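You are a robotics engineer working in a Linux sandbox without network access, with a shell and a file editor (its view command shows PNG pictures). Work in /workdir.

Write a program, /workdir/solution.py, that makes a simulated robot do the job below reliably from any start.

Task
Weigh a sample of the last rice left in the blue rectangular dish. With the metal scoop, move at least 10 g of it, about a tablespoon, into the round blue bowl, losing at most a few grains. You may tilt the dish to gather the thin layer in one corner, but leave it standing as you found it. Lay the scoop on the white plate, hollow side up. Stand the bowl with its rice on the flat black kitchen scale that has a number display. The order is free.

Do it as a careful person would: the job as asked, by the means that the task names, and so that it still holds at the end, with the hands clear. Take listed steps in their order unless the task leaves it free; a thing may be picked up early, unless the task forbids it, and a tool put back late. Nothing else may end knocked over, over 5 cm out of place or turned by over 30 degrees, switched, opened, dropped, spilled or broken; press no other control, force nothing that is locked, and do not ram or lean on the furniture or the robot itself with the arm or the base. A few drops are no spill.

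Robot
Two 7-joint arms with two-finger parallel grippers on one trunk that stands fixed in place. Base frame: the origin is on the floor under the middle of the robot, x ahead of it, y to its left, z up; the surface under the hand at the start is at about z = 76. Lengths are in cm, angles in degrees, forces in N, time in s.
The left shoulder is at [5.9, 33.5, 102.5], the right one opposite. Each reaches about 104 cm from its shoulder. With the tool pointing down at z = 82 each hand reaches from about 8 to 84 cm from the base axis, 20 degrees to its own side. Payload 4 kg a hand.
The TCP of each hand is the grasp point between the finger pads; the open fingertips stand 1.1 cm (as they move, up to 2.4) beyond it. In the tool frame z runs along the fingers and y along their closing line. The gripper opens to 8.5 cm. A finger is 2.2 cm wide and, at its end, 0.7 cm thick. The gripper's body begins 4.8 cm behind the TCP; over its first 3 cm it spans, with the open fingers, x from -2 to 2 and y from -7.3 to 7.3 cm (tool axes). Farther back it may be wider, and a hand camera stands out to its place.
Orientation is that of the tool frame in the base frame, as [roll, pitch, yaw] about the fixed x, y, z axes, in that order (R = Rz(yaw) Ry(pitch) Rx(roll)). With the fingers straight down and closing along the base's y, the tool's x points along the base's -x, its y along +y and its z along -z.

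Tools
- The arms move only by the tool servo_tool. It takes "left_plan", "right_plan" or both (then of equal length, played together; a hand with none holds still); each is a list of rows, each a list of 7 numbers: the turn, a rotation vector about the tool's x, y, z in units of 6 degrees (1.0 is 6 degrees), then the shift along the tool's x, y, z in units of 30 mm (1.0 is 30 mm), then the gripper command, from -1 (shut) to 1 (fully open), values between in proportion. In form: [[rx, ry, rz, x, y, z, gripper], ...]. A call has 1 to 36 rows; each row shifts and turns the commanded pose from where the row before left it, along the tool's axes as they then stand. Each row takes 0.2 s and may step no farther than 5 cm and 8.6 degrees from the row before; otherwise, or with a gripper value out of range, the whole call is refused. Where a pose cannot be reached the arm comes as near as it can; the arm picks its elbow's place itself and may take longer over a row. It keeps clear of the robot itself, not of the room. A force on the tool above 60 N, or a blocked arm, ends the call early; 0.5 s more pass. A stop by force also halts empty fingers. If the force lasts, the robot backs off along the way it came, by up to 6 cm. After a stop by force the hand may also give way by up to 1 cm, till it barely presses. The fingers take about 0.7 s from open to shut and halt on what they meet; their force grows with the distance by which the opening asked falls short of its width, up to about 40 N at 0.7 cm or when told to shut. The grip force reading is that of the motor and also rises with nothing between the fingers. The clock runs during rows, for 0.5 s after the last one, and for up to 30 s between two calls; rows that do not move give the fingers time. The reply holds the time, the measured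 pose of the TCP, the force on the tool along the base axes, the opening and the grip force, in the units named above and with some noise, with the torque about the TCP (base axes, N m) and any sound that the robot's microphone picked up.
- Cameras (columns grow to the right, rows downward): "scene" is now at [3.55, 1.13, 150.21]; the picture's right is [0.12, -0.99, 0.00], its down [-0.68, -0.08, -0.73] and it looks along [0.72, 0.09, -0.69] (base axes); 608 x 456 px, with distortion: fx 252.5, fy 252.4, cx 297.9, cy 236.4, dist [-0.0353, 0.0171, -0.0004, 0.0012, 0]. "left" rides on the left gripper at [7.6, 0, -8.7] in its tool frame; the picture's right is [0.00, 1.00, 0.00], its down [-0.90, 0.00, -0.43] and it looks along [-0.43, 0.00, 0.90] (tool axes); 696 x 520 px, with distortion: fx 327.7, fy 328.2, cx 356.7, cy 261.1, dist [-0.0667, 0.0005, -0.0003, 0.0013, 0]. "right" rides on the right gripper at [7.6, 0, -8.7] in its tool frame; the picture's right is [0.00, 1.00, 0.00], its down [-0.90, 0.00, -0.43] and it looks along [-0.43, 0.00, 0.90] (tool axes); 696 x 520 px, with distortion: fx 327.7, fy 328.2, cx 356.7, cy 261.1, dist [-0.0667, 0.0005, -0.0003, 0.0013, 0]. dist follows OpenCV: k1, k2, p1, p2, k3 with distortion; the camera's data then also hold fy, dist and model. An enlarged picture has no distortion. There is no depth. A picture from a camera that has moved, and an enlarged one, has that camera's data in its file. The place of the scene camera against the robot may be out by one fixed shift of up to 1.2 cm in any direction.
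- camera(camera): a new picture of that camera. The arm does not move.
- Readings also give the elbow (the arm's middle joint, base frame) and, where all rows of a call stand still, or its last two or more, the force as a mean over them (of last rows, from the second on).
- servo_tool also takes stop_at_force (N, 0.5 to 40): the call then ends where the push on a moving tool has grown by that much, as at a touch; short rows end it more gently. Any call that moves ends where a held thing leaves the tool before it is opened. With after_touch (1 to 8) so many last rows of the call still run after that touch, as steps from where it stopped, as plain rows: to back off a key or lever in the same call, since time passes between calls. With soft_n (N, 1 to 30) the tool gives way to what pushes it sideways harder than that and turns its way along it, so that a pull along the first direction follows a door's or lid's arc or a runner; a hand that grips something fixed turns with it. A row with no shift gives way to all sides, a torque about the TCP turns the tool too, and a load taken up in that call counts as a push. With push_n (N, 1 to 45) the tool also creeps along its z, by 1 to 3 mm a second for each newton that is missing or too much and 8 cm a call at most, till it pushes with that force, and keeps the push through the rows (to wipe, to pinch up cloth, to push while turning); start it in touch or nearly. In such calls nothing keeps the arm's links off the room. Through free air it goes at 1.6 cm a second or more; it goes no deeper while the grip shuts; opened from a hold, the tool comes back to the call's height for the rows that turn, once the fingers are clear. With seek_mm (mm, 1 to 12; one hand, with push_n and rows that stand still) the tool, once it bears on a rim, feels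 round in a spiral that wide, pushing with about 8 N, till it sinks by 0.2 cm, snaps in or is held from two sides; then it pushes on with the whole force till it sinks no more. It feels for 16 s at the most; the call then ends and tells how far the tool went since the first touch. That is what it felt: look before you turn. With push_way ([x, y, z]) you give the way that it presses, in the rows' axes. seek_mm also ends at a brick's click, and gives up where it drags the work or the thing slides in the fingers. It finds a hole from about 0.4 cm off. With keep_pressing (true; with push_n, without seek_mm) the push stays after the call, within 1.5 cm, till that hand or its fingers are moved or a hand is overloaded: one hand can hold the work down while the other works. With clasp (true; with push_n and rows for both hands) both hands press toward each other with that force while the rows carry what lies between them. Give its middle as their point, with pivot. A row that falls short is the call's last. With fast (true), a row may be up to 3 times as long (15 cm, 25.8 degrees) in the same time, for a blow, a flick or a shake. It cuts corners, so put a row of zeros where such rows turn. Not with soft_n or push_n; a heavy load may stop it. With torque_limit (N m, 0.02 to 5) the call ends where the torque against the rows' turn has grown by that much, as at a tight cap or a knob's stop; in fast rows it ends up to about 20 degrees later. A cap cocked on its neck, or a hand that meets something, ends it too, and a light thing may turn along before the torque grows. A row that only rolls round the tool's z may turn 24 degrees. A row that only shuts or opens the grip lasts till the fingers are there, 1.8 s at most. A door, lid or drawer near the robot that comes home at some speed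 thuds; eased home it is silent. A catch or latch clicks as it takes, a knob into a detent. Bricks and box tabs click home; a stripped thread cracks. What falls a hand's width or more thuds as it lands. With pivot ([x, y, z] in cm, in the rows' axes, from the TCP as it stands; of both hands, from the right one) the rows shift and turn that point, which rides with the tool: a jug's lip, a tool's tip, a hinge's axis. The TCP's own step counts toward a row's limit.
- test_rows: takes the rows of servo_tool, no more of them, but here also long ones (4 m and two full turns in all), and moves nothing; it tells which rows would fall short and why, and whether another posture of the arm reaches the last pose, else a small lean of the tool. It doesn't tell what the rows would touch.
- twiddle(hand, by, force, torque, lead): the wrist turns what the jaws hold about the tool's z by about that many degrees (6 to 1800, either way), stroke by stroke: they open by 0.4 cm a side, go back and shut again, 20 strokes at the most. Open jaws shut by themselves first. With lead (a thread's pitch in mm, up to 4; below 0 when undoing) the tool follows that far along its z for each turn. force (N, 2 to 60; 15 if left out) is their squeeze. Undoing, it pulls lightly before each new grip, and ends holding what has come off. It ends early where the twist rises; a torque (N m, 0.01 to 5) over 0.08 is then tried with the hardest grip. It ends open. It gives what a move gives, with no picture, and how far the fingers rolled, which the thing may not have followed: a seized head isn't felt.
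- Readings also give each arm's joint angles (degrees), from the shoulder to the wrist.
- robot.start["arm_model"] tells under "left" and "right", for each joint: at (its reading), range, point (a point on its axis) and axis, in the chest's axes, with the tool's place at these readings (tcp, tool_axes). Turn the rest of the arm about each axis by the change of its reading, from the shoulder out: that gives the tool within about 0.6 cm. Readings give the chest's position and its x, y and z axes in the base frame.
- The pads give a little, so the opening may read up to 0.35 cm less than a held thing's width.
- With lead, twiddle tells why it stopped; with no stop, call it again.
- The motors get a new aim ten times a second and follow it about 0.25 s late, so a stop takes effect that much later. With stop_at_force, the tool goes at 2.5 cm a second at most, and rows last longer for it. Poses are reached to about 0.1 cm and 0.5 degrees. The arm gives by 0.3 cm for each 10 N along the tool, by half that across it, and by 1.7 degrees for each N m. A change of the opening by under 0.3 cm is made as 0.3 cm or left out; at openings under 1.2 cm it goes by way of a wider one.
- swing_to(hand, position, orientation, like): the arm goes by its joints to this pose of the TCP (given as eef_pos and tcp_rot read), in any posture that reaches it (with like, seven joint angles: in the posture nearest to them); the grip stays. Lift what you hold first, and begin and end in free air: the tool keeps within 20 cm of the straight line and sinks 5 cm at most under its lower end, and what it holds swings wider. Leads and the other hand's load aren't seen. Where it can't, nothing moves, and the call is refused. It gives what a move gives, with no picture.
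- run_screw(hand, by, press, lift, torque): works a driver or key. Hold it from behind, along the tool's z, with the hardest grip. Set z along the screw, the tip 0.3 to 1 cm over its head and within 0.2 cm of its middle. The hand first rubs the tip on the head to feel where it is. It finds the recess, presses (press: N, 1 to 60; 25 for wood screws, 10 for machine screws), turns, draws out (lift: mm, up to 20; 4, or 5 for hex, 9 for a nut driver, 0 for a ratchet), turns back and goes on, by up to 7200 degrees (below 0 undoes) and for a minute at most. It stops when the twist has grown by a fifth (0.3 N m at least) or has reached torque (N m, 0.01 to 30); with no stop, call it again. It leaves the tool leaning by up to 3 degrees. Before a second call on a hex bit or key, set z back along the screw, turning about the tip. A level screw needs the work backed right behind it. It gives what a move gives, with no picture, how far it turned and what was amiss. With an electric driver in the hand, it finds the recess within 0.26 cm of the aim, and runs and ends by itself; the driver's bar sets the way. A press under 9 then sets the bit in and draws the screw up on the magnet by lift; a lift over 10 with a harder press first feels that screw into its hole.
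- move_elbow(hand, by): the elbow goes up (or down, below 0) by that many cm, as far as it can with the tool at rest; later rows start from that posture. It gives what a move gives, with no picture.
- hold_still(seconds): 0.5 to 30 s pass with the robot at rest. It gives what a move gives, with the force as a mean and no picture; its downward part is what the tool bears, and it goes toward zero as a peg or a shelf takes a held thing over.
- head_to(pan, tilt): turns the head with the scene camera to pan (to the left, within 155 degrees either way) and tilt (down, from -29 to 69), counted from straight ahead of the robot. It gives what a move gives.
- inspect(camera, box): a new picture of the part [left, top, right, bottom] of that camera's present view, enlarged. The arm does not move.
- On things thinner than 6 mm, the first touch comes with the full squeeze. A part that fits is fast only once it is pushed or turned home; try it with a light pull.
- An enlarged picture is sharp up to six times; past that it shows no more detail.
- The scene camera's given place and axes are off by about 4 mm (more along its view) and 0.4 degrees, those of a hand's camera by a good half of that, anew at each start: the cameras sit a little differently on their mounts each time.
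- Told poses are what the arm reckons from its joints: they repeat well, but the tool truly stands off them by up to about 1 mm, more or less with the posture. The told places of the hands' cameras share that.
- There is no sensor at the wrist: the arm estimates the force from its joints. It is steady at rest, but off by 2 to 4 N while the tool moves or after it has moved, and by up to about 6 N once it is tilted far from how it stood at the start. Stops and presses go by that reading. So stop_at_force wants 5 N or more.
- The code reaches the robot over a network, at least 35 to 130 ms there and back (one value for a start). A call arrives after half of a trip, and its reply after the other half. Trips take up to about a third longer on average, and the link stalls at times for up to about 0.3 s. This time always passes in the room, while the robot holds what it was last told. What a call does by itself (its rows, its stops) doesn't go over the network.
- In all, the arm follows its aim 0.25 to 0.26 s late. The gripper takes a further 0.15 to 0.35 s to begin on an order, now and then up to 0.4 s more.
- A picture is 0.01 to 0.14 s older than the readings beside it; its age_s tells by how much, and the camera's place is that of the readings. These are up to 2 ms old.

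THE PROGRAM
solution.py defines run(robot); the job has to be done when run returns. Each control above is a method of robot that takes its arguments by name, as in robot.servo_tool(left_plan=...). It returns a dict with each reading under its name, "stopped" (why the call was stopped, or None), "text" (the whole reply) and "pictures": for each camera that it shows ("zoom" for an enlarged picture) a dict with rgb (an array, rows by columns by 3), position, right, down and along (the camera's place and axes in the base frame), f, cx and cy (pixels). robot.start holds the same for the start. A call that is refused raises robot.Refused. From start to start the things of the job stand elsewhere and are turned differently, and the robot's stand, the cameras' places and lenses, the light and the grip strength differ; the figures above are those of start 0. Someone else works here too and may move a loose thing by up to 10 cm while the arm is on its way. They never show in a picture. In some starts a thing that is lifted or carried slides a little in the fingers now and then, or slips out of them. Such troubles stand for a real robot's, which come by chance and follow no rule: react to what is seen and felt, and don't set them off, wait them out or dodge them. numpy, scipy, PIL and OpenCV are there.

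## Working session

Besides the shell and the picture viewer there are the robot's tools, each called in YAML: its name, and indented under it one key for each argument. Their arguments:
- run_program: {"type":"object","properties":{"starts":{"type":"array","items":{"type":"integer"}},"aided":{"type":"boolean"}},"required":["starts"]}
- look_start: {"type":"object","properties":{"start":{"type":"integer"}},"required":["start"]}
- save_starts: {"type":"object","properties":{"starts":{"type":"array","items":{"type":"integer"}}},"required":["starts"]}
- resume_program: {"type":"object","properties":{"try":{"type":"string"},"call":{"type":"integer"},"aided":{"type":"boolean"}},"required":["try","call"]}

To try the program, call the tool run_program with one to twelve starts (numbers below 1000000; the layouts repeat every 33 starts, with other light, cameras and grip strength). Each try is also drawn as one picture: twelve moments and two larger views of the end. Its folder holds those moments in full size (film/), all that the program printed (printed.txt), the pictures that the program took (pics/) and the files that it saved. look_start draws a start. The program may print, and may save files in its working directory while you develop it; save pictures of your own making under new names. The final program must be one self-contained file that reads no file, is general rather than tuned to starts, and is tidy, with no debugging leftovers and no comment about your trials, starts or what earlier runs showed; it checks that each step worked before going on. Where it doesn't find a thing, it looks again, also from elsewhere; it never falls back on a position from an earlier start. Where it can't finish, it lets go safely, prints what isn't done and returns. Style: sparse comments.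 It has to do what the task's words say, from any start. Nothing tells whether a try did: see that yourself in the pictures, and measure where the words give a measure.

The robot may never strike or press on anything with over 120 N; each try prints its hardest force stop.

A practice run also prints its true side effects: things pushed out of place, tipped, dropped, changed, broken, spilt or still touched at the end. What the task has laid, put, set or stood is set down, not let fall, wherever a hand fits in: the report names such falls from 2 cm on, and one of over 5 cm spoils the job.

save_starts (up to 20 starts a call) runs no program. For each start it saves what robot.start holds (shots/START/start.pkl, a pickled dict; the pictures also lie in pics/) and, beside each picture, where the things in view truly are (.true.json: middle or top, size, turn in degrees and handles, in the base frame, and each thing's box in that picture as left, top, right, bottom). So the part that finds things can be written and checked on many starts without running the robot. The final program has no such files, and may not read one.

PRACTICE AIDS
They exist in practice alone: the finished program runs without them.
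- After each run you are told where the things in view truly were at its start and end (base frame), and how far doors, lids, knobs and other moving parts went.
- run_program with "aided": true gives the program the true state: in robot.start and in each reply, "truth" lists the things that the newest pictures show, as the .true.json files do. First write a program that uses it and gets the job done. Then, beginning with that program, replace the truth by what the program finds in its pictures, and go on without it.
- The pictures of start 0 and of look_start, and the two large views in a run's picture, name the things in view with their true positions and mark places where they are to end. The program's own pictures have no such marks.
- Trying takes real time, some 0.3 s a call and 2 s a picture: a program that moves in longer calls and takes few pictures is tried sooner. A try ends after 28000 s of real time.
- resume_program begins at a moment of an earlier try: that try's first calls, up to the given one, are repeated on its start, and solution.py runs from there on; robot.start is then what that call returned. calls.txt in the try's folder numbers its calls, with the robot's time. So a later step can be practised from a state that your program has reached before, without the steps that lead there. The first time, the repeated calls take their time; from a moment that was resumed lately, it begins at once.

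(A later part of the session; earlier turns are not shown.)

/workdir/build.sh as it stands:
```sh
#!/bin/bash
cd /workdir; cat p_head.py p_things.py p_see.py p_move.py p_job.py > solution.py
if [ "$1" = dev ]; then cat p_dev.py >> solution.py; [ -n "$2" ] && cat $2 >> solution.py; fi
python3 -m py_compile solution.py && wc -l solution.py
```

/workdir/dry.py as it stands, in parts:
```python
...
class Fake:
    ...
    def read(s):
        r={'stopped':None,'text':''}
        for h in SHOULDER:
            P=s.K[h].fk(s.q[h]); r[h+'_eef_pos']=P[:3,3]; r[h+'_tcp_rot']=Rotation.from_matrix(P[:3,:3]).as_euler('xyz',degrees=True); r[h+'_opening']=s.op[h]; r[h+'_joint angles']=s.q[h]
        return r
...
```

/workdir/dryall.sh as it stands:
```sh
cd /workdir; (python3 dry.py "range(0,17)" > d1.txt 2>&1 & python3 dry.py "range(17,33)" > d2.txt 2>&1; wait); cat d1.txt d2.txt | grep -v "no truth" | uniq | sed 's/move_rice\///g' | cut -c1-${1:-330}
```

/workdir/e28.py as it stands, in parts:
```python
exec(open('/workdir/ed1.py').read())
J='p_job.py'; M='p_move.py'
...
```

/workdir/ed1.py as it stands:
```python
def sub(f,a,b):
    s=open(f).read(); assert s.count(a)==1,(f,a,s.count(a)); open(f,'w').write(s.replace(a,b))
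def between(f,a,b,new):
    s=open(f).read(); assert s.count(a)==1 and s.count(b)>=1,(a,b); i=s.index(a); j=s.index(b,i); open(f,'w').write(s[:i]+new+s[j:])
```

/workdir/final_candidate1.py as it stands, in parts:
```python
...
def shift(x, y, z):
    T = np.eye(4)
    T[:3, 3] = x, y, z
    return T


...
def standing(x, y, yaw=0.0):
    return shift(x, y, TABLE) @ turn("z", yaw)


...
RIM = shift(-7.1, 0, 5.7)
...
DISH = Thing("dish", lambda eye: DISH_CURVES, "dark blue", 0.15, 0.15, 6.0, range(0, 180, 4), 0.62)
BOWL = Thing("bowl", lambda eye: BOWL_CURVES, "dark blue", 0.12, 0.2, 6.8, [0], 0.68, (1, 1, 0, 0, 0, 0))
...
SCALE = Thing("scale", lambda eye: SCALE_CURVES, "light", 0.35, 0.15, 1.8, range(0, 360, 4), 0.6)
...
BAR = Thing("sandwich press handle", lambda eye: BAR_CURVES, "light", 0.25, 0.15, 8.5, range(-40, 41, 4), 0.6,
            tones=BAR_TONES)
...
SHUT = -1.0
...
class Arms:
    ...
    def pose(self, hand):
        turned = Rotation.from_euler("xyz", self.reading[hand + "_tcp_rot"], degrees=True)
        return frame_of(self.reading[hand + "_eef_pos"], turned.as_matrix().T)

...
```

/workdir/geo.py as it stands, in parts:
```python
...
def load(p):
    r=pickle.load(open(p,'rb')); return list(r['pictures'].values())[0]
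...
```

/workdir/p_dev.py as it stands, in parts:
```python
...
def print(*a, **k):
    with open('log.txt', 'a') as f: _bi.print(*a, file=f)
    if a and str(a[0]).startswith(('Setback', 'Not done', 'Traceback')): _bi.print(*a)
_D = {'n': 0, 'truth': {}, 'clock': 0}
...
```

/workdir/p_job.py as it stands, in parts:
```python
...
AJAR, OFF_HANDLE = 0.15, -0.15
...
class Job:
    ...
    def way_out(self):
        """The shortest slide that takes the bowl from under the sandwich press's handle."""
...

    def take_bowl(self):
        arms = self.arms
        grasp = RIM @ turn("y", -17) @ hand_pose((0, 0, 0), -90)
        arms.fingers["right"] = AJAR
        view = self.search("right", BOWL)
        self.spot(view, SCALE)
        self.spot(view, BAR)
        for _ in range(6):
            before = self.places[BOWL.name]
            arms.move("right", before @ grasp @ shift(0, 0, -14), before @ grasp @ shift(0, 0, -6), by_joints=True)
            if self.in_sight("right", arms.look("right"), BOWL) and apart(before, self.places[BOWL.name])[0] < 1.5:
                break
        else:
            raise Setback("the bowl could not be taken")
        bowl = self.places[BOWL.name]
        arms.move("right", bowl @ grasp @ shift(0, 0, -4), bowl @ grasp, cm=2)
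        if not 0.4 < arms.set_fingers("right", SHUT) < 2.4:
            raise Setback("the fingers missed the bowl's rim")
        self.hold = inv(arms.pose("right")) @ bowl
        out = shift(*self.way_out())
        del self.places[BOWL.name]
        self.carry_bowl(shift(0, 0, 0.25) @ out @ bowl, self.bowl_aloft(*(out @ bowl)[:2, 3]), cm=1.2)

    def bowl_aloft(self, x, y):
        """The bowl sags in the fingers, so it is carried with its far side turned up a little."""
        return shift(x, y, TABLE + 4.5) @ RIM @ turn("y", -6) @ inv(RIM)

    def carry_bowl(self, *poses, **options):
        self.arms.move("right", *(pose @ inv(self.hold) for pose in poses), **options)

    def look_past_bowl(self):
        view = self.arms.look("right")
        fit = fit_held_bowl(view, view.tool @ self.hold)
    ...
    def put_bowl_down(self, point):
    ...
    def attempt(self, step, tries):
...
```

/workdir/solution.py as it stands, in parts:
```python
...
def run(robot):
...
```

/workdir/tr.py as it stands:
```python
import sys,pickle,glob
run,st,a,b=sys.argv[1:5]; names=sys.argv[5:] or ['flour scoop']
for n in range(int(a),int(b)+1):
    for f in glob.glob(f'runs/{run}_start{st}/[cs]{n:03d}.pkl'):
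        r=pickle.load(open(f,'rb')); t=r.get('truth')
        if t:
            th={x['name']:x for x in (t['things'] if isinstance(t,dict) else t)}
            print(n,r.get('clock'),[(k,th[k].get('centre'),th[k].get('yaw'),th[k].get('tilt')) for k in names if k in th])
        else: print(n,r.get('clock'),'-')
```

```bash
cd /workdir && python3 - <<'E'
exec(open('/workdir/ed1.py').read())
sub('p_job.py','''    def take_bowl(self):
        arms = self.arms
        grasp = RIM''','''    def close_on_bowl(self):
        arms = self.arms
        grasp = RIM''')
sub('p_job.py','''        self.hold = inv(arms.pose("right")) @ bowl
        out = shift(*self.way_out())
        del self.places[BOWL.name]
        self.carry_bowl(shift(0, 0, 0.25) @ out @ bowl, self.bowl_aloft(*(out @ bowl)[:2, 3]), cm=1.2)
''','''        self.hold = inv(arms.pose("right")) @ bowl

    def take_bowl(self):
        """Lift the bowl by its rim; if it sags, which moves the fingers, stand it down and take it again."""
        for tries_left in (2, 1, 0):
            self.close_on_bowl()
            opening = self.arms.opening("right")
            bowl = shift(*self.way_out()) @ self.places[BOWL.name]
            del self.places[BOWL.name]
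            self.carry_bowl(shift(0, 0, 0.25) @ bowl, self.bowl_aloft(*bowl[:2, 3]), cm=1.2)
            if abs(self.arms.opening("right") - opening) < 0.3 or not tries_left:
                return
            self.put_bowl_down(bowl[:3, 3])
''')
E
cat > x4.py <<'E'

def _experiment(p):
    job = Job(p); job.arms.fingers = {'left': AJAR, 'right': SHUT}
    p.camera(camera='scene')
    T = _D['truth']; sx, sy = T['kitchen scale']['centre'][:2]
    job.places = {BAR.name: standing(sx + 1.4, sy + 34, 0), DISH.name: standing(*T['oven dish']['centre'][:2], T['oven dish']['yaw']),
                  SCALE.name: standing(sx, sy, 0), BOWL.name: standing(*T['cereal bowl']['centre'][:2])}
    real = job.close_on_bowl
    def first():
        job.close_on_bowl = real
        job.hold = inv(job.arms.pose('right')) @ job.places[BOWL.name]
    job.close_on_bowl = first
    print('result', job.attempt(job.weigh, 5))
E
./build.sh dev x4.py; python3 - <<'E'
import pickle
r=pickle.load(open('/workdir/runs/027_start202/start.pkl','rb')); print(r.keys())
E
sed -n 92,96p runs/025_start216/calls.txt; sed -n 68,72p runs/024_start202/calls.txt; grep -l "op 2.13 44.0" runs/02[4569]*/log.txt; grep -n "take_bowl/set_f" $(grep -l "op 2.13 44.0" runs/02[4569]*/log.txt)
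```

```text
1474 solution.py
dict_keys(['stopped', 'text', 'clock', 'left_eef_pos', 'left_tcp_rot', 'left_ft_force', 'left_torque', 'left_opening', 'left_gripper_force', 'left_joint angles', 'left_elbow', 'right_eef_pos', 'right_tcp_rot', 'right_ft_force', 'right_torque', 'right_opening', 'right_gripper_force', 'right_joint angles', 'right_elbow', 'chest position', 'chest axes', 'head pan, tilt', 'truth', 'pictures', 'arm_model'])
92 194.0 s camera
93 195.4 s servo_tool
94 197.0 s servo_tool
95 198.6 s servo_tool
96 201.9 s servo_tool
68 148.3 s camera
69 149.9 s servo_tool
70 151.3 s servo_tool
71 153.0 s servo_tool
72 156.0 s servo_tool
```

```bash
cd /workdir && python3 - <<'E'
exec(open('/workdir/ed1.py').read())
sub('x4.py',"""    p.camera(camera='scene')
    T = _D['truth'];""","""    t = p.start['truth']; T = {x['name']: x for x in (t['things'] if isinstance(t, dict) else t)};""")
import pickle
r=pickle.load(open('/workdir/runs/027_start202/start.pkl','rb')); print(r['pictures'].keys()); t=r['truth']; print([x['name'] for x in (t['things'] if isinstance(t, dict) else t)])
E
./build.sh dev x4.py
```

```text
dict_keys(['scene', 'right', 'left'])
['flour scoop', 'oven dish', 'cereal bowl', 'side plate', 'sandwich press switch', 'induction plate heat dial', 'kitchen scale tare button', 'kitchen scale']
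1473 solution.py
```

resume_program:
  try: "030_start307"
  call: 55
  aided: true

```text
start 307: the program ran to its end; ended at 110 s after 1 calls; force stops 0; side effects: cereal bowl is still touched; picture: runs/031_start307/film.png
truly, at the start (base frame, cm): flour scoop middle [60.0, 27.0, 78.1], turned -180.0 degrees; oven dish middle [59.3, 4.7, 79.0], turned 83.0 degrees; cereal bowl middle [53.6, -18.7, 79.4], turned 90.0 degrees; side plate middle [55.4, 46.8, 77.0], turned -99.0 degrees; kitchen scale pan top [66.6, -41.0, 77.8], turned -90.0 degrees; sandwich press switch middle [70.7, -18.0, 78.8], turned to -7.0 degrees (shut -7.0, open 7.0); kitchen scale tare button middle [56.2, -46.5, 77.9], slid to -0.0 (shut 0.0, open 0.2); kitchen scale middle [64.8, -41.0, 76.9], turned -90.0 degrees; slow cooker heat dial middle [76.1, 41.0, 81.2], turned to 210.0 degrees (shut 210.0, open 0.0); sandwich press plate middle [82.1, -7.0, 85.3], turned to -0.0 degrees (shut 0.0, open 100.0); slow cooker lid middle [89.1, 41.0, 96.5], turned -90.0 degrees
truly, at the end (base frame, cm): flour scoop middle [53.4, 48.7, 78.9], turned 151.0 degrees; oven dish middle [59.3, 4.7, 79.0], turned 83.0 degrees; cereal bowl middle [53.8, -18.7, 79.4], turned 90.0 degrees; side plate middle [55.4, 46.8, 77.0], turned -99.0 degrees; sandwich press switch middle [70.7, -18.0, 78.8], turned to -7.0 degrees (shut -7.0, open 7.0); kitchen scale middle [64.8, -41.0, 76.9], turned -90.0 degrees; kitchen scale tare button middle [56.2, -46.5, 77.9], slid to -0.0 (shut 0.0, open 0.2); sandwich press plate middle [82.1, -7.0, 85.3], turned to -0.0 degrees (shut 0.0, open 100.0); sandwich press middle [84.4, -7.0, 79.4], turned -90.0 degrees; slow cooker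 heat dial middle [76.1, 41.0, 81.2], turned to 210.0 degrees (shut 210.0, open 0.0); induction plate heat dial middle [66.6, 81.1, 79.7], turned to 210.0 degrees (shut 210.0, open 0.0); rice tub middle [84.8, -41.0, 82.0], turned -90.0 degrees; slow cooker lid middle [89.1, 41.0, 96.5], turned -90.0 degrees
truly, parts that move: sandwich press switch turns from -7 (shut) to 7 (open) degrees: -7 at the start, -7 to -7 on the way, -7 at the end; kitchen scale tare button slides from 0 (shut) to 2 (open) mm: -0 at the start, -0 to -0 on the way, -0 at the end; slow cooker heat dial turns from 210 (shut) to 0 (open) degrees: 210 at the start, 210 to 210 on the way, 210 at the end; sandwich press plate turns from 0 (shut) to 100 (open) degrees: -0 at the start, -0 to -0 on the way, -0 at the end; induction plate heat dial turns from 210 (shut) to 0 (open) degrees: 210 at the start, 210 to 210 on the way, 210 at the end
Traceback (most recent call last):
  File "solution.py", line 1455, in run
    try: (globals().get('_experiment') or _run)(p)
         ~~~~~~~~~~~~~~~~~~~~~~~~~~~~~~~~~~~~~~^^^
  File "solution.py", line 1464, in _experiment
    job = Job(p); job.arms.fingers = {'left': AJAR, 'right': SHUT}
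  File "solution.py", line 708, in __init__
    self.arms = Arms(robot)
                ~~~~^^^^^^^
  File "solution.py", line 526, in __init__
    self.mount = {hand: inv(self.pose(hand)) @ camera_pose(robot.start["pictures"][hand]) for hand in SHOULDER}
                                                           ~~~~~~~~~~~~~~~~~~~~~~~^^^^^^
KeyError: 'left'
```

```bash
cd /workdir && python3 - <<'E'
exec(open('/workdir/ed1.py').read())
sub('x4.py',"""    job = Job(p); job.arms.fingers""","""    p.start = dict(p.start); p.start['pictures'] = dict(p.start['pictures'], left=p.start['pictures']['right'])
    job = Job(p); job.arms.mount['left'] = job.arms.mount['right']; job.arms.fingers""")
import pickle
r=pickle.load(open('/workdir/runs/031_start307/start.pkl','rb')); print(r['pictures'].keys()); t=r['truth']; print([x['name'] for x in (t['things'] if isinstance(t, dict) else t)])
E
./build.sh dev x4.py
```

```text
dict_keys([])
['flour scoop', 'oven dish', 'cereal bowl', 'side plate', 'kitchen scale pan', 'sandwich press switch', 'kitchen scale', 'kitchen scale tare button', 'sandwich press plate', 'sandwich press', 'slow cooker heat dial', 'induction plate heat dial', 'rice tub', 'slow cooker lid']
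1474 solution.py
```

resume_program:
  try: "030_start307"
  call: 55
  aided: true

```text
start 307: the program ran to its end; ended at 110 s after 1 calls; force stops 0; side effects: cereal bowl is still touched; picture: runs/032_start307/film.png
truly, at the start (base frame, cm): flour scoop middle [60.0, 27.0, 78.1], turned -180.0 degrees; oven dish middle [59.3, 4.7, 79.0], turned 83.0 degrees; cereal bowl middle [53.6, -18.7, 79.4], turned 90.0 degrees; side plate middle [55.4, 46.8, 77.0], turned -99.0 degrees; kitchen scale pan top [66.6, -41.0, 77.8], turned -90.0 degrees; sandwich press switch middle [70.7, -18.0, 78.8], turned to -7.0 degrees (shut -7.0, open 7.0); kitchen scale tare button middle [56.2, -46.5, 77.9], slid to -0.0 (shut 0.0, open 0.2); kitchen scale middle [64.8, -41.0, 76.9], turned -90.0 degrees; slow cooker heat dial middle [76.1, 41.0, 81.2], turned to 210.0 degrees (shut 210.0, open 0.0); sandwich press plate middle [82.1, -7.0, 85.3], turned to -0.0 degrees (shut 0.0, open 100.0); slow cooker lid middle [89.1, 41.0, 96.5], turned -90.0 degrees
truly, at the end (base frame, cm): flour scoop middle [53.4, 48.7, 78.9], turned 151.0 degrees; oven dish middle [59.3, 4.7, 79.0], turned 83.0 degrees; cereal bowl middle [53.8, -18.7, 79.4], turned 90.0 degrees; side plate middle [55.4, 46.8, 77.0], turned -99.0 degrees; sandwich press switch middle [70.7, -18.0, 78.8], turned to -7.0 degrees (shut -7.0, open 7.0); kitchen scale middle [64.8, -41.0, 76.9], turned -90.0 degrees; kitchen scale tare button middle [56.2, -46.5, 77.9], slid to -0.0 (shut 0.0, open 0.2); sandwich press plate middle [82.1, -7.0, 85.3], turned to -0.0 degrees (shut 0.0, open 100.0); sandwich press middle [84.4, -7.0, 79.4], turned -90.0 degrees; slow cooker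 heat dial middle [76.1, 41.0, 81.2], turned to 210.0 degrees (shut 210.0, open 0.0); induction plate heat dial middle [66.6, 81.1, 79.7], turned to 210.0 degrees (shut 210.0, open 0.0); rice tub middle [84.8, -41.0, 82.0], turned -90.0 degrees; slow cooker lid middle [89.1, 41.0, 96.5], turned -90.0 degrees
truly, parts that move: sandwich press switch turns from -7 (shut) to 7 (open) degrees: -7 at the start, -7 to -7 on the way, -7 at the end; kitchen scale tare button slides from 0 (shut) to 2 (open) mm: -0 at the start, -0 to -0 on the way, -0 at the end; slow cooker heat dial turns from 210 (shut) to 0 (open) degrees: 210 at the start, 210 to 210 on the way, 210 at the end; sandwich press plate turns from 0 (shut) to 100 (open) degrees: -0 at the start, -0 to -0 on the way, -0 at the end; induction plate heat dial turns from 210 (shut) to 0 (open) degrees: 210 at the start, 210 to 210 on the way, 210 at the end
Traceback (most recent call last):
  File "solution.py", line 1455, in run
    try: (globals().get('_experiment') or _run)(p)
         ~~~~~~~~~~~~~~~~~~~~~~~~~~~~~~~~~~~~~~^^^
  File "solution.py", line 1464, in _experiment
    p.start = dict(p.start); p.start['pictures'] = dict(p.start['pictures'], left=p.start['pictures']['right'])
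                                                                                  ~~~~~~~~~~~~~~~~~~~^^^^^^^^^
KeyError: 'right'
```

```bash
cd /workdir && cut -c1-170 runs/032_start307/log.txt; python3 tr.py 032 307 1 20 'cereal bowl' 'kitchen scale'
```

```text
Traceback (most recent call last):
  File "solution.py", line 1455, in run
    try: (globals().get('_experiment') or _run)(p)
         ~~~~~~~~~~~~~~~~~~~~~~~~~~~~~~~~~~~~~~^^^
  File "solution.py", line 1464, in _experiment
    p.start = dict(p.start); p.start['pictures'] = dict(p.start['pictures'], left=p.start['pictures']['right'])
                                                                                  ~~~~~~~~~~~~~~~~~~~^^^^^^^^^
KeyError: 'right'

END
#1 <module>/run {'camera': 'scene', 'box': [330, 130, 608, 338]}
1 None [('cereal bowl', [53.8, -18.7, 79.4], 90.0, 1), ('kitchen scale', [64.8, -41.0, 76.9], -90.0, 0)]
```

```bash
cd /workdir && cat > x4.py <<'E'

def _experiment(p):
    now = p.start; p.start = _pk.load(open('/workdir/runs/025_start216/start.pkl', 'rb'))
    job = Job(p); job.arms.reading = now; job.arms.fingers = {'left': AJAR, 'right': SHUT}
    t = now['truth']; T = {x['name']: x for x in (t['things'] if isinstance(t, dict) else t)}
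    sx, sy = T['kitchen scale']['centre'][:2]
    job.places = {BAR.name: standing(sx + 1.4, sy + 34, 0), DISH.name: standing(*T['oven dish']['centre'][:2], T['oven dish']['yaw']),
                  SCALE.name: standing(sx, sy, 0), BOWL.name: standing(*T['cereal bowl']['centre'][:2])}
    real = job.close_on_bowl
    def first():
        job.close_on_bowl = real
        job.hold = inv(job.arms.pose('right')) @ job.places[BOWL.name]
    job.close_on_bowl = first
    print('result', job.attempt(job.weigh, 5))
E
./build.sh dev x4.py; mkdir -p /tmp/tt && cd /tmp/tt && python3 - <<'E'
import sys,pickle; sys.path.insert(0,'/workdir')
import solution as S
class R:
    start=pickle.load(open('/workdir/runs/031_start307/start.pkl','rb'))
    class Refused(Exception): pass
    def servo_tool(s,**k): raise SystemExit('reached servo %s'%len(k['right_plan']))
S.run(R())
E
```

```text
1475 solution.pyreached servo 5
```

resume_program:
  try: "030_start307"
  call: 55
  aided: true

```text
start 307: the program ran to its end; ended at 124 s after 10 calls; force stops 0; side effects: none; picture: runs/033_start307/film.png
truly, at the start (base frame, cm): flour scoop middle [60.0, 27.0, 78.1], turned -180.0 degrees; oven dish middle [59.3, 4.7, 79.0], turned 83.0 degrees; cereal bowl middle [53.6, -18.7, 79.4], turned 90.0 degrees; side plate middle [55.4, 46.8, 77.0], turned -99.0 degrees; kitchen scale pan top [66.6, -41.0, 77.8], turned -90.0 degrees; sandwich press switch middle [70.7, -18.0, 78.8], turned to -7.0 degrees (shut -7.0, open 7.0); kitchen scale tare button middle [56.2, -46.5, 77.9], slid to -0.0 (shut 0.0, open 0.2); kitchen scale middle [64.8, -41.0, 76.9], turned -90.0 degrees; slow cooker heat dial middle [76.1, 41.0, 81.2], turned to 210.0 degrees (shut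 210.0, open 0.0); sandwich press plate middle [82.1, -7.0, 85.3], turned to -0.0 degrees (shut 0.0, open 100.0); slow cooker lid middle [89.1, 41.0, 96.5], turned -90.0 degrees
truly, at the end (base frame, cm): flour scoop middle [53.4, 48.7, 78.9], turned 151.0 degrees; oven dish middle [59.3, 4.7, 79.0], turned 83.0 degrees; cereal bowl middle [67.0, -41.1, 81.2], turned 90.0 degrees; side plate middle [55.4, 46.8, 77.0], turned -99.0 degrees; kitchen scale pan top [66.6, -41.0, 77.8], turned -90.0 degrees; kitchen scale tare button middle [56.2, -46.5, 77.9], slid to -0.0 (shut 0.0, open 0.2); kitchen scale middle [64.8, -41.0, 76.9], turned -90.0 degrees; rice tub middle [84.8, -41.0, 82.0], turned -90.0 degrees; slow cooker heat dial middle [76.1, 41.0, 81.2], turned to 210.0 degrees (shut 210.0, open 0.0); induction plate heat dial middle [66.6, 81.1, 79.7], turned to 210.0 degrees (shut 210.0, open 0.0); sandwich press switch middle [70.7, -18.0, 78.8], turned to -7.0 degrees (shut -7.0, open 7.0); slow cooker lid middle [89.1, 41.0, 96.5], turned -90.0 degrees
truly, parts that move: sandwich press switch turns from -7 (shut) to 7 (open) degrees: -7 at the start, -7 to -7 on the way, -7 at the end; kitchen scale tare button slides from 0 (shut) to 2 (open) mm: -0 at the start, -0 to -0 on the way, -0 at the end; slow cooker heat dial turns from 210 (shut) to 0 (open) degrees: 210 at the start, 210 to 210 on the way, 210 at the end; sandwich press plate turns from 0 (shut) to 100 (open) degrees: -0 at the start, -0 to -0 on the way, -0 at the end; induction plate heat dial turns from 210 (shut) to 0 (open) degrees: 210 at the start, 210 to 210 on the way, 210 at the end
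```

```bash
cd /workdir && cut -c1-170 runs/033_start307/log.txt; python3 tr.py 033 307 1 20 'cereal bowl' 'kitchen scale'
```

```text
#1 t=111.7  right rows=5 [46.55, -18.4, 86.22] F [-0.1, -0.8, -2.5] op 1.08 31.5 [41, 22, 19, 127, 11, 11, 54] 
#2 t=115.3  right rows=14 [59.48, -40.74, 86.31] F [-0.4, 0.5, -3.0] op 1.03 31.5 [-21, 31, -15, 109, 14, 16, 87] 
#3 look_past_bowl {'camera': 'right'}
    heldbowl 0.81 [ 66.87 -40.51  84.54] [-5.63 -0.72] {'name': 'cereal bowl', 'centre': [67.1, -40.8, 84.2], 'size': [15.0, 14.8, 6.8], 'yaw': 90.0, 'tilt': 6, 'foot_top
    find scale 0.86 seen 0.61 [ 64.75 -40.81] -0 ('err', array([-0.05,  0.19]), -90.0, 0)
    spot scale True [ 64.75 -40.82]
#4 t=116.6  right rows=1 [59.39, -41.18, 84.96] F [0.5, 0.8, -3.9] op 1.03 31.8 [-20, 34, -14, 104, 14, 24, 87] 
#5 t=118.3  right rows=4 [59.52, -41.05, 84.08] F [-1.0, -0.7, -1.0] op 1.01 31.6 [-19, 35, -13, 104, 15, 23, 86] stopped in row 4 (right hand): the force on the tool cha
   TEXT clock: 118.3 | left_eef_pos: [49.48, 54.75, 110.17] | left_tcp_rot: [-178.9, -9.7, -80.4] | left_ft_force: [-0.1, -1.4, -0.2] | left_torque: [-0.04, 0.02, 0.14] |
#6 t=120.0 put_bowl_down/set_fingers right rows=1 [59.5, -41.03, 84.04] F [0.4, -1.0, 1.5] op 4.87 0.1 [-19, 35, -13, 104, 15, 22, 86] 
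#7 t=121.3  right rows=3 [55.66, -40.83, 95.5] F [0.4, 0.6, 1.6] op 4.87 0.0 [-26, 21, -20, 102, 9, 38, 91] 
#8 t=122.8  right rows=4 [57.63, -45.03, 111.42] F [-0.7, -0.3, 0.7] op 4.87 0.0 [-37, 24, -29, 68, 2, 77, 124] 
#9 view_from_above {'camera': 'right'}
    find bowl 0.53 seen 1.00 [ 68.29 -40.74] 0 ('err', array([1.29, 0.36]), 90.0, 0)
    find bowl 1.00 seen 1.00 [ 67.24 -40.82] -0 ('err', array([0.24, 0.28]), 90.0, 0)
    find bowl 1.00 seen 1.00 [ 66.9  -40.79] -0 ('err', array([-0.1 ,  0.31]), 90.0, 0)
    spot bowl True [ 67.24 -40.82]
    find scale 0.91 seen 0.72 [ 64.74 -40.82] -0 ('err', array([-0.06,  0.18]), -90.0, 0)
    spot scale True [ 64.74 -40.86]
result True
END
#10 <module>/run {'camera': 'scene', 'box': [330, 130, 608, 338]}
1 111.7 [('cereal bowl', [53.9, -18.6, 84.4], 91.0, 3), ('kitchen scale', [64.8, -41.0, 76.9], -90.0, 0)]
2 115.3 [('cereal bowl', [67.2, -40.8, 84.2], 90.0, 6), ('kitchen scale', [64.8, -41.0, 76.9], -90.0, 0)]
3 None [('cereal bowl', [67.1, -40.8, 84.2], 90.0, 6), ('kitchen scale', [64.8, -41.0, 76.9], -90.0, 0)]
4 116.6 [('cereal bowl', [66.8, -41.2, 82.0], 90.0, 0), ('kitchen scale', [64.8, -41.0, 76.9], -90.0, 0)]
5 118.3 [('cereal bowl', [67.0, -41.1, 81.2], 90.0, 0), ('kitchen scale', [64.8, -41.0, 76.9], -90.0, 0)]
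6 120.0 [('cereal bowl', [67.0, -41.1, 81.2], 90.0, 0), ('kitchen scale', [64.8, -41.0, 76.9], -90.0, 0)]
7 121.3 [('cereal bowl', [67.0, -41.1, 81.2], 90.0, 0), ('kitchen scale', [64.8, -41.0, 76.9], -90.0, 0)]
8 122.8 [('cereal bowl', [67.0, -41.1, 81.2], 90.0, 0), ('kitchen scale', [64.8, -41.0, 76.9], -90.0, 0)]
9 None [('cereal bowl', [67.0, -41.1, 81.2], 90.0, 0), ('kitchen scale', [64.8, -41.0, 76.9], -90.0, 0)]
10 None [('cereal bowl', [67.0, -41.1, 81.2], 90.0, 0), ('kitchen scale', [64.8, -41.0, 76.9], -90.0, 0)]
```

```bash
cd /workdir && cat > x5.py <<'E'

def _experiment(p):
    now = p.start; old = '/workdir/runs/024_start202/'; p.start = _pk.load(open(old + 'start.pkl', 'rb'))
    job = Job(p); job.arms.fingers = {'left': AJAR, 'right': SHUT}
    job.arms.reading = before = _pk.load(open(old + 's070.pkl', 'rb'))
    t = before['truth']; T = {x['name']: x for x in (t['things'] if isinstance(t, dict) else t)}
    sx, sy = T['kitchen scale']['centre'][:2]
    job.places = {BAR.name: standing(sx + 1.4, sy + 34, 0), DISH.name: standing(67.1, -4.4, 90), SCALE.name: standing(sx, sy, 0)}
    bowl = standing(*T['cereal bowl']['centre'][:2])
    job.hold = inv(job.arms.pose('right')) @ bowl
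    job.arms.reading = now; print('opening', job.arms.opening('right'))
    job.put_bowl_down(bowl[:3, 3])
    print('result', job.attempt(job.weigh, 5))
E
./build.sh dev x5.py; cd /tmp/tt && python3 - <<'E'
import sys,pickle; sys.path.insert(0,'/workdir')
import solution as S
class R:
    start=pickle.load(open('/workdir/runs/024_start202/s071.pkl','rb'))
    class Refused(Exception): pass
    def servo_tool(s,**k): raise SystemExit('reached servo %s'%len(k['right_plan']))
S.run(R())
E
```

```text
1474 solution.pyreached servo 3
```

resume_program:
  try: "024_start202"
  call: 71
  aided: true

```text
start 202: the program ran to its end; ended at 185 s after 25 calls; force stops 0; side effects: none; picture: runs/034_start202/film.png
truly, at the start (base frame, cm): flour scoop middle [70.0, 17.0, 78.1], turned -180.0 degrees; oven dish middle [67.1, -4.4, 79.0], turned 82.0 degrees; cereal bowl middle [66.0, -31.7, 79.4], turned 9.0 degrees; side plate middle [74.1, 37.8, 77.0], turned 92.0 degrees; sandwich press switch middle [80.7, -28.0, 78.8], turned to -7.0 degrees (shut -7.0, open 7.0); induction plate heat dial middle [76.6, 71.1, 79.7], turned to 210.0 degrees (shut 210.0, open 0.0); kitchen scale tare button middle [66.2, -56.5, 77.9], slid to -0.0 (shut 0.0, open 0.2); kitchen scale middle [74.8, -51.0, 76.9], turned -90.0 degrees
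truly, at the end (base frame, cm): flour scoop middle [71.6, 39.3, 78.9], turned 161.0 degrees; oven dish middle [67.1, -4.4, 79.0], turned 82.0 degrees; cereal bowl middle [76.8, -51.0, 81.2], turned 10.0 degrees; side plate middle [74.1, 37.8, 77.0], turned 92.0 degrees; kitchen scale pan top [76.6, -51.0, 77.8], turned -90.0 degrees; kitchen scale tare button middle [66.2, -56.5, 77.9], slid to -0.0 (shut 0.0, open 0.2); kitchen scale middle [74.8, -51.0, 76.9], turned -90.0 degrees; slow cooker heat dial middle [86.1, 31.0, 81.2], turned to 210.0 degrees (shut 210.0, open 0.0)
truly, parts that move: sandwich press switch turns from -7 (shut) to 7 (open) degrees: -7 at the start, -7 to -7 on the way, -7 at the end; induction plate heat dial turns from 210 (shut) to 0 (open) degrees: 210 at the start, 210 to 210 on the way, 210 at the end; kitchen scale tare button slides from 0 (shut) to 2 (open) mm: -0 at the start, -0 to -0 on the way, -0 at the end; slow cooker heat dial turns from 210 (shut) to 0 (open) degrees: 210 at the start, 210 to 210 on the way, 210 at the end; sandwich press plate turns from 0 (shut) to 100 (open) degrees: -0 at the start, -0 to -0 on the way, -0 at the end
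```

```bash
cd /workdir && cut -c1-150 runs/034_start202/log.txt | grep -v TEXT; python3 tr.py 034 202 1 24 'cereal bowl' 'kitchen scale'
```

```text
opening 2.05
#1 t=154.2  right rows=3 [59.05, -31.77, 82.98] F [-0.6, -0.5, -3.5] op 1.03 19.9 [4, 34, 5, 106, -8, 21, 96] 
#2 t=155.7  right rows=4 [58.94, -31.77, 82.42] F [-0.8, -0.3, -1.6] op 1.03 19.8 [4, 35, 5, 107, -8, 19, 96] stopped in row 4 (right hand): the force
#3 t=157.2 put_bowl_down/set_fingers right rows=1 [58.94, -31.78, 82.41] F [0.1, -0.6, 0.0] op 4.88 0.1 [4, 35, 5, 107, -8, 19, 96] 
#4 t=158.5  right rows=3 [55.34, -31.78, 93.85] F [-2.2, 1.3, 0.2] op 4.88 0.2 [7, 20, 7, 106, -3, 36, 92] 
#5 t=160.3  right rows=4 [57.84, -37.69, 111.02] F [-2.6, 2.1, -0.3] op 4.88 0.2 [-10, 20, 2, 72, -13, 77, 127] 
#6 view_from_above {'camera': 'right'}
    find bowl 1.00 seen 1.00 [ 66.4  -31.79] 0 ('err', array([ 0.1 , -0.09]), 10.0, 0)
    spot bowl True [ 66.39 -31.8 ]
    find scale 0.87 seen 0.69 [ 74.94 -51.25] -0 ('err', array([ 0.14, -0.25]), -90.0, 0)
    spot scale True [ 74.91 -51.09]
    find sandwich press handle 0.88 seen 0.85 [ 76.24 -16.38] -1 
    spot sandwich press handle True [ 76.28 -16.53]
#7 t=162.8  right rows=6 [57.49, -31.79, 87.43] F [-1.4, 0.3, -0.3] op 4.88 0.0 [5, 28, 6, 106, -5, 28, 94] 
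#8 close_on_bowl {'camera': 'right'}
    find bowl 0.59 seen 0.84 [ 66.66 -31.63] 0 ('err', array([0.36, 0.07]), 10.0, 0)
    spot bowl False 
#9 t=164.1  right rows=1 [57.47, -31.83, 92.04] F [-1.2, -0.1, -0.2] op 4.88 0.1 [6, 24, 6, 102, -4, 35, 93] 
#10 t=165.7  right rows=5 [57.86, -37.67, 111.04] F [-1.2, 1.6, 0.5] op 4.88 0.0 [-11, 19, 1, 72, -12, 76, 126] 
#11 view_from_above {'camera': 'right'}
    find bowl 1.00 seen 1.00 [ 66.41 -31.8 ] 0 ('err', array([ 0.11, -0.1 ]), 10.0, 0)
    spot bowl True [ 66.39 -31.8 ]
#12 t=167.9  right rows=6 [57.58, -31.89, 87.45] F [-0.7, 1.6, -0.8] op 4.88 0.0 [3, 28, 3, 106, -3, 28, 91] 
#13 close_on_bowl {'camera': 'right'}
    find bowl 0.58 seen 0.85 [ 66.67 -31.64] 0 ('err', array([0.37, 0.06]), 10.0, 0)
    spot bowl False 
#14 t=169.8  right rows=5 [59.27, -31.79, 81.72] F [-0.6, 1.3, 0.5] op 4.88 0.1 [2, 36, 2, 106, -3, 20, 91] 
#15 t=171.4 close_on_bowl/set_fingers right rows=1 [59.23, -31.78, 81.76] F [-0.9, 1.4, 0.8] op 1.08 19.3 [3, 36, 2, 106, -3, 19, 91] 
#16 t=173.1  right rows=5 [59.28, -31.75, 86.21] F [-2.2, -0.5, -4.9] op 1.03 20.3 [3, 30, 2, 110, -2, 16, 90] 
#17 t=176.2  right rows=12 [69.51, -51.14, 86.15] F [-1.7, 1.7, -2.8] op 1.03 19.5 [-24, 43, -7, 82, -3, 31, 112] 
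#18 look_past_bowl {'camera': 'right'}
    heldbowl 0.86 [ 77.   -51.11  84.18] [-4.89  0.25] {'name': 'cereal bowl', 'centre': [77.2, -51.1, 83.6], 'size': [15.0, 14.8, 6.8], 'yaw': 10.0, 
    find scale 0.83 seen 0.62 [ 74.71 -50.97] 0 ('err', array([-0.09,  0.03]), -90.0, 0)
    spot scale True [ 74.72 -50.98]
#19 t=177.8  right rows=1 [69.25, -51.07, 85.08] F [-0.2, 1.0, -3.9] op 1.03 19.8 [-22, 46, -6, 77, -2, 38, 110] 
#20 t=179.4  right rows=4 [69.19, -50.97, 84.41] F [-1.3, 0.4, -1.1] op 1.03 19.8 [-22, 46, -6, 78, -2, 37, 110] stopped in row 4 (right hand): the fo
#21 t=180.7 put_bowl_down/set_fingers right rows=1 [69.28, -51.01, 84.43] F [-1.3, 0.2, -0.4] op 4.88 0.1 [-22, 46, -6, 78, -2, 37, 110] 
#22 t=182.7  right rows=3 [65.4, -50.98, 95.72] F [-1.1, 1.2, -1.2] op 4.88 0.0 [-24, 34, -7, 78, -2, 49, 110] 
#23 t=184.2  right rows=4 [58.14, -51.44, 113.19] F [-2.0, 0.9, -0.3] op 4.88 0.0 [-39, 17, -17, 76, -6, 63, 139] 
#24 view_from_above {'camera': 'right'}
    find bowl 0.56 seen 1.00 [ 78.12 -50.84] 0 ('err', array([1.32, 0.16]), 10.0, 0)
    find bowl 0.99 seen 1.00 [ 77.33 -51.11] 0 ('err', array([ 0.53, -0.11]), 10.0, 0)
    find bowl 0.99 seen 1.00 [ 76.79 -51.  ] 0 ('err', array([-0.01,  0.  ]), 10.0, 0)
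    spot bowl True [ 76.79 -51.  ]
    find scale 0.92 seen 0.74 [ 74.93 -51.14] -0 ('err', array([ 0.13, -0.14]), -90.0, 0)
    spot scale True [ 74.86 -51.01]
result True
END
#25 <module>/run {'camera': 'scene', 'box': [330, 130, 608, 338]}
1 154.2 [('cereal bowl', [66.4, -31.8, 79.8], 9.0, 2), ('kitchen scale', [74.8, -51.0, 76.9], -90.0, 0)]
2 155.7 [('cereal bowl', [66.3, -31.7, 79.4], 10.0, 0), ('kitchen scale', [74.8, -51.0, 76.9], -90.0, 0)]
3 157.2 [('cereal bowl', [66.3, -31.7, 79.4], 10.0, 0), ('kitchen scale', [74.8, -51.0, 76.9], -90.0, 0)]
4 158.5 [('cereal bowl', [66.3, -31.7, 79.4], 10.0, 0), ('kitchen scale', [74.8, -51.0, 76.9], -90.0, 0)]
5 160.3 [('cereal bowl', [66.3, -31.7, 79.4], 10.0, 0), ('kitchen scale', [74.8, -51.0, 76.9], -90.0, 0)]
6 None [('cereal bowl', [66.3, -31.7, 79.4], 10.0, 0), ('kitchen scale', [74.8, -51.0, 76.9], -90.0, 0)]
7 162.8 [('cereal bowl', [66.3, -31.7, 79.4], 10.0, 0), ('kitchen scale', [74.8, -51.0, 76.9], -90.0, 0)]
8 None [('cereal bowl', [66.3, -31.7, 79.4], 10.0, 0), ('kitchen scale', [74.8, -51.0, 76.9], -90.0, 0)]
9 164.1 [('cereal bowl', [66.3, -31.7, 79.4], 10.0, 0), ('kitchen scale', [74.8, -51.0, 76.9], -90.0, 0)]
10 165.7 [('cereal bowl', [66.3, -31.7, 79.4], 10.0, 0), ('kitchen scale', [74.8, -51.0, 76.9], -90.0, 0)]
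11 None [('cereal bowl', [66.3, -31.7, 79.4], 10.0, 0), ('kitchen scale', [74.8, -51.0, 76.9], -90.0, 0)]
12 167.9 [('cereal bowl', [66.3, -31.7, 79.4], 10.0, 0), ('kitchen scale', [74.8, -51.0, 76.9], -90.0, 0)]
13 None [('cereal bowl', [66.3, -31.7, 79.4], 10.0, 0), ('kitchen scale', [74.8, -51.0, 76.9], -90.0, 0)]
14 169.8 [('cereal bowl', [66.3, -31.7, 79.4], 10.0, 0), ('kitchen scale', [74.8, -51.0, 76.9], -90.0, 0)]
15 171.4 [('cereal bowl', [66.3, -31.7, 79.4], 9.0, 0), ('kitchen scale', [74.8, -51.0, 76.9], -90.0, 0)]
16 173.1 [('cereal bowl', [66.6, -31.7, 84.4], 10.0, 4), ('kitchen scale', [74.8, -51.0, 76.9], -90.0, 0)]
17 176.2 [('cereal bowl', [77.2, -51.1, 83.6], 10.0, 5), ('kitchen scale', [74.8, -51.0, 76.9], -90.0, 0)]
18 None [('cereal bowl', [77.2, -51.1, 83.6], 10.0, 5), ('kitchen scale', [74.8, -51.0, 76.9], -90.0, 0)]
19 177.8 [('cereal bowl', [76.7, -51.0, 81.8], 10.0, 0), ('kitchen scale', [74.8, -51.0, 76.9], -90.0, 0)]
20 179.4 [('cereal bowl', [76.7, -51.0, 81.2], 10.0, 1), ('kitchen scale', [74.8, -51.0, 76.9], -90.0, 0)]
21 180.7 [('cereal bowl', [76.8, -51.0, 81.2], 10.0, 0), ('kitchen scale', [74.8, -51.0, 76.9], -90.0, 0)]
22 182.7 [('cereal bowl', [76.8, -51.0, 81.2], 10.0, 0), ('kitchen scale', [74.8, -51.0, 76.9], -90.0, 0)]
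23 184.2 [('cereal bowl', [76.8, -51.0, 81.2], 10.0, 0), ('kitchen scale', [74.8, -51.0, 76.9], -90.0, 0)]
24 None [('cereal bowl', [76.8, -51.0, 81.2], 10.0, 0), ('kitchen scale', [74.8, -51.0, 76.9], -90.0, 0)]
```

```bash
cd /workdir && ./build.sh && bash dryall.sh | grep -c 'Setback\|Not done\|Error'; ./build.sh; diff solution.py final_candidate1.py; cp solution.py final_candidate2.py; md5sum solution.py
```

```text
1393 solution.py
0
1393 solution.py
1253c1253
<     def close_on_bowl(self):
---
>     def take_bowl(self):
1272,1283c1272,1274
< 
<     def take_bowl(self):
<         """Lift the bowl by its rim; if it sags, which moves the fingers, stand it down and take it again."""
<         for tries_left in (2, 1, 0):
<             self.close_on_bowl()
<             opening = self.arms.opening("right")
<             bowl = shift(*self.way_out()) @ self.places[BOWL.name]
<             del self.places[BOWL.name]
<             self.carry_bowl(shift(0, 0, 0.25) @ bowl, self.bowl_aloft(*bowl[:2, 3]), cm=1.2)
<             if abs(self.arms.opening("right") - opening) < 0.3 or not tries_left:
<                 return
<             self.put_bowl_down(bowl[:3, 3])
---
>         out = shift(*self.way_out())
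>         del self.places[BOWL.name]
>         self.carry_bowl(shift(0, 0, 0.25) @ out @ bowl, self.bowl_aloft(*(out @ bowl)[:2, 3]), cm=1.2)
4a0ceb4e179bb0da3f463a339b23e476  solution.py
```

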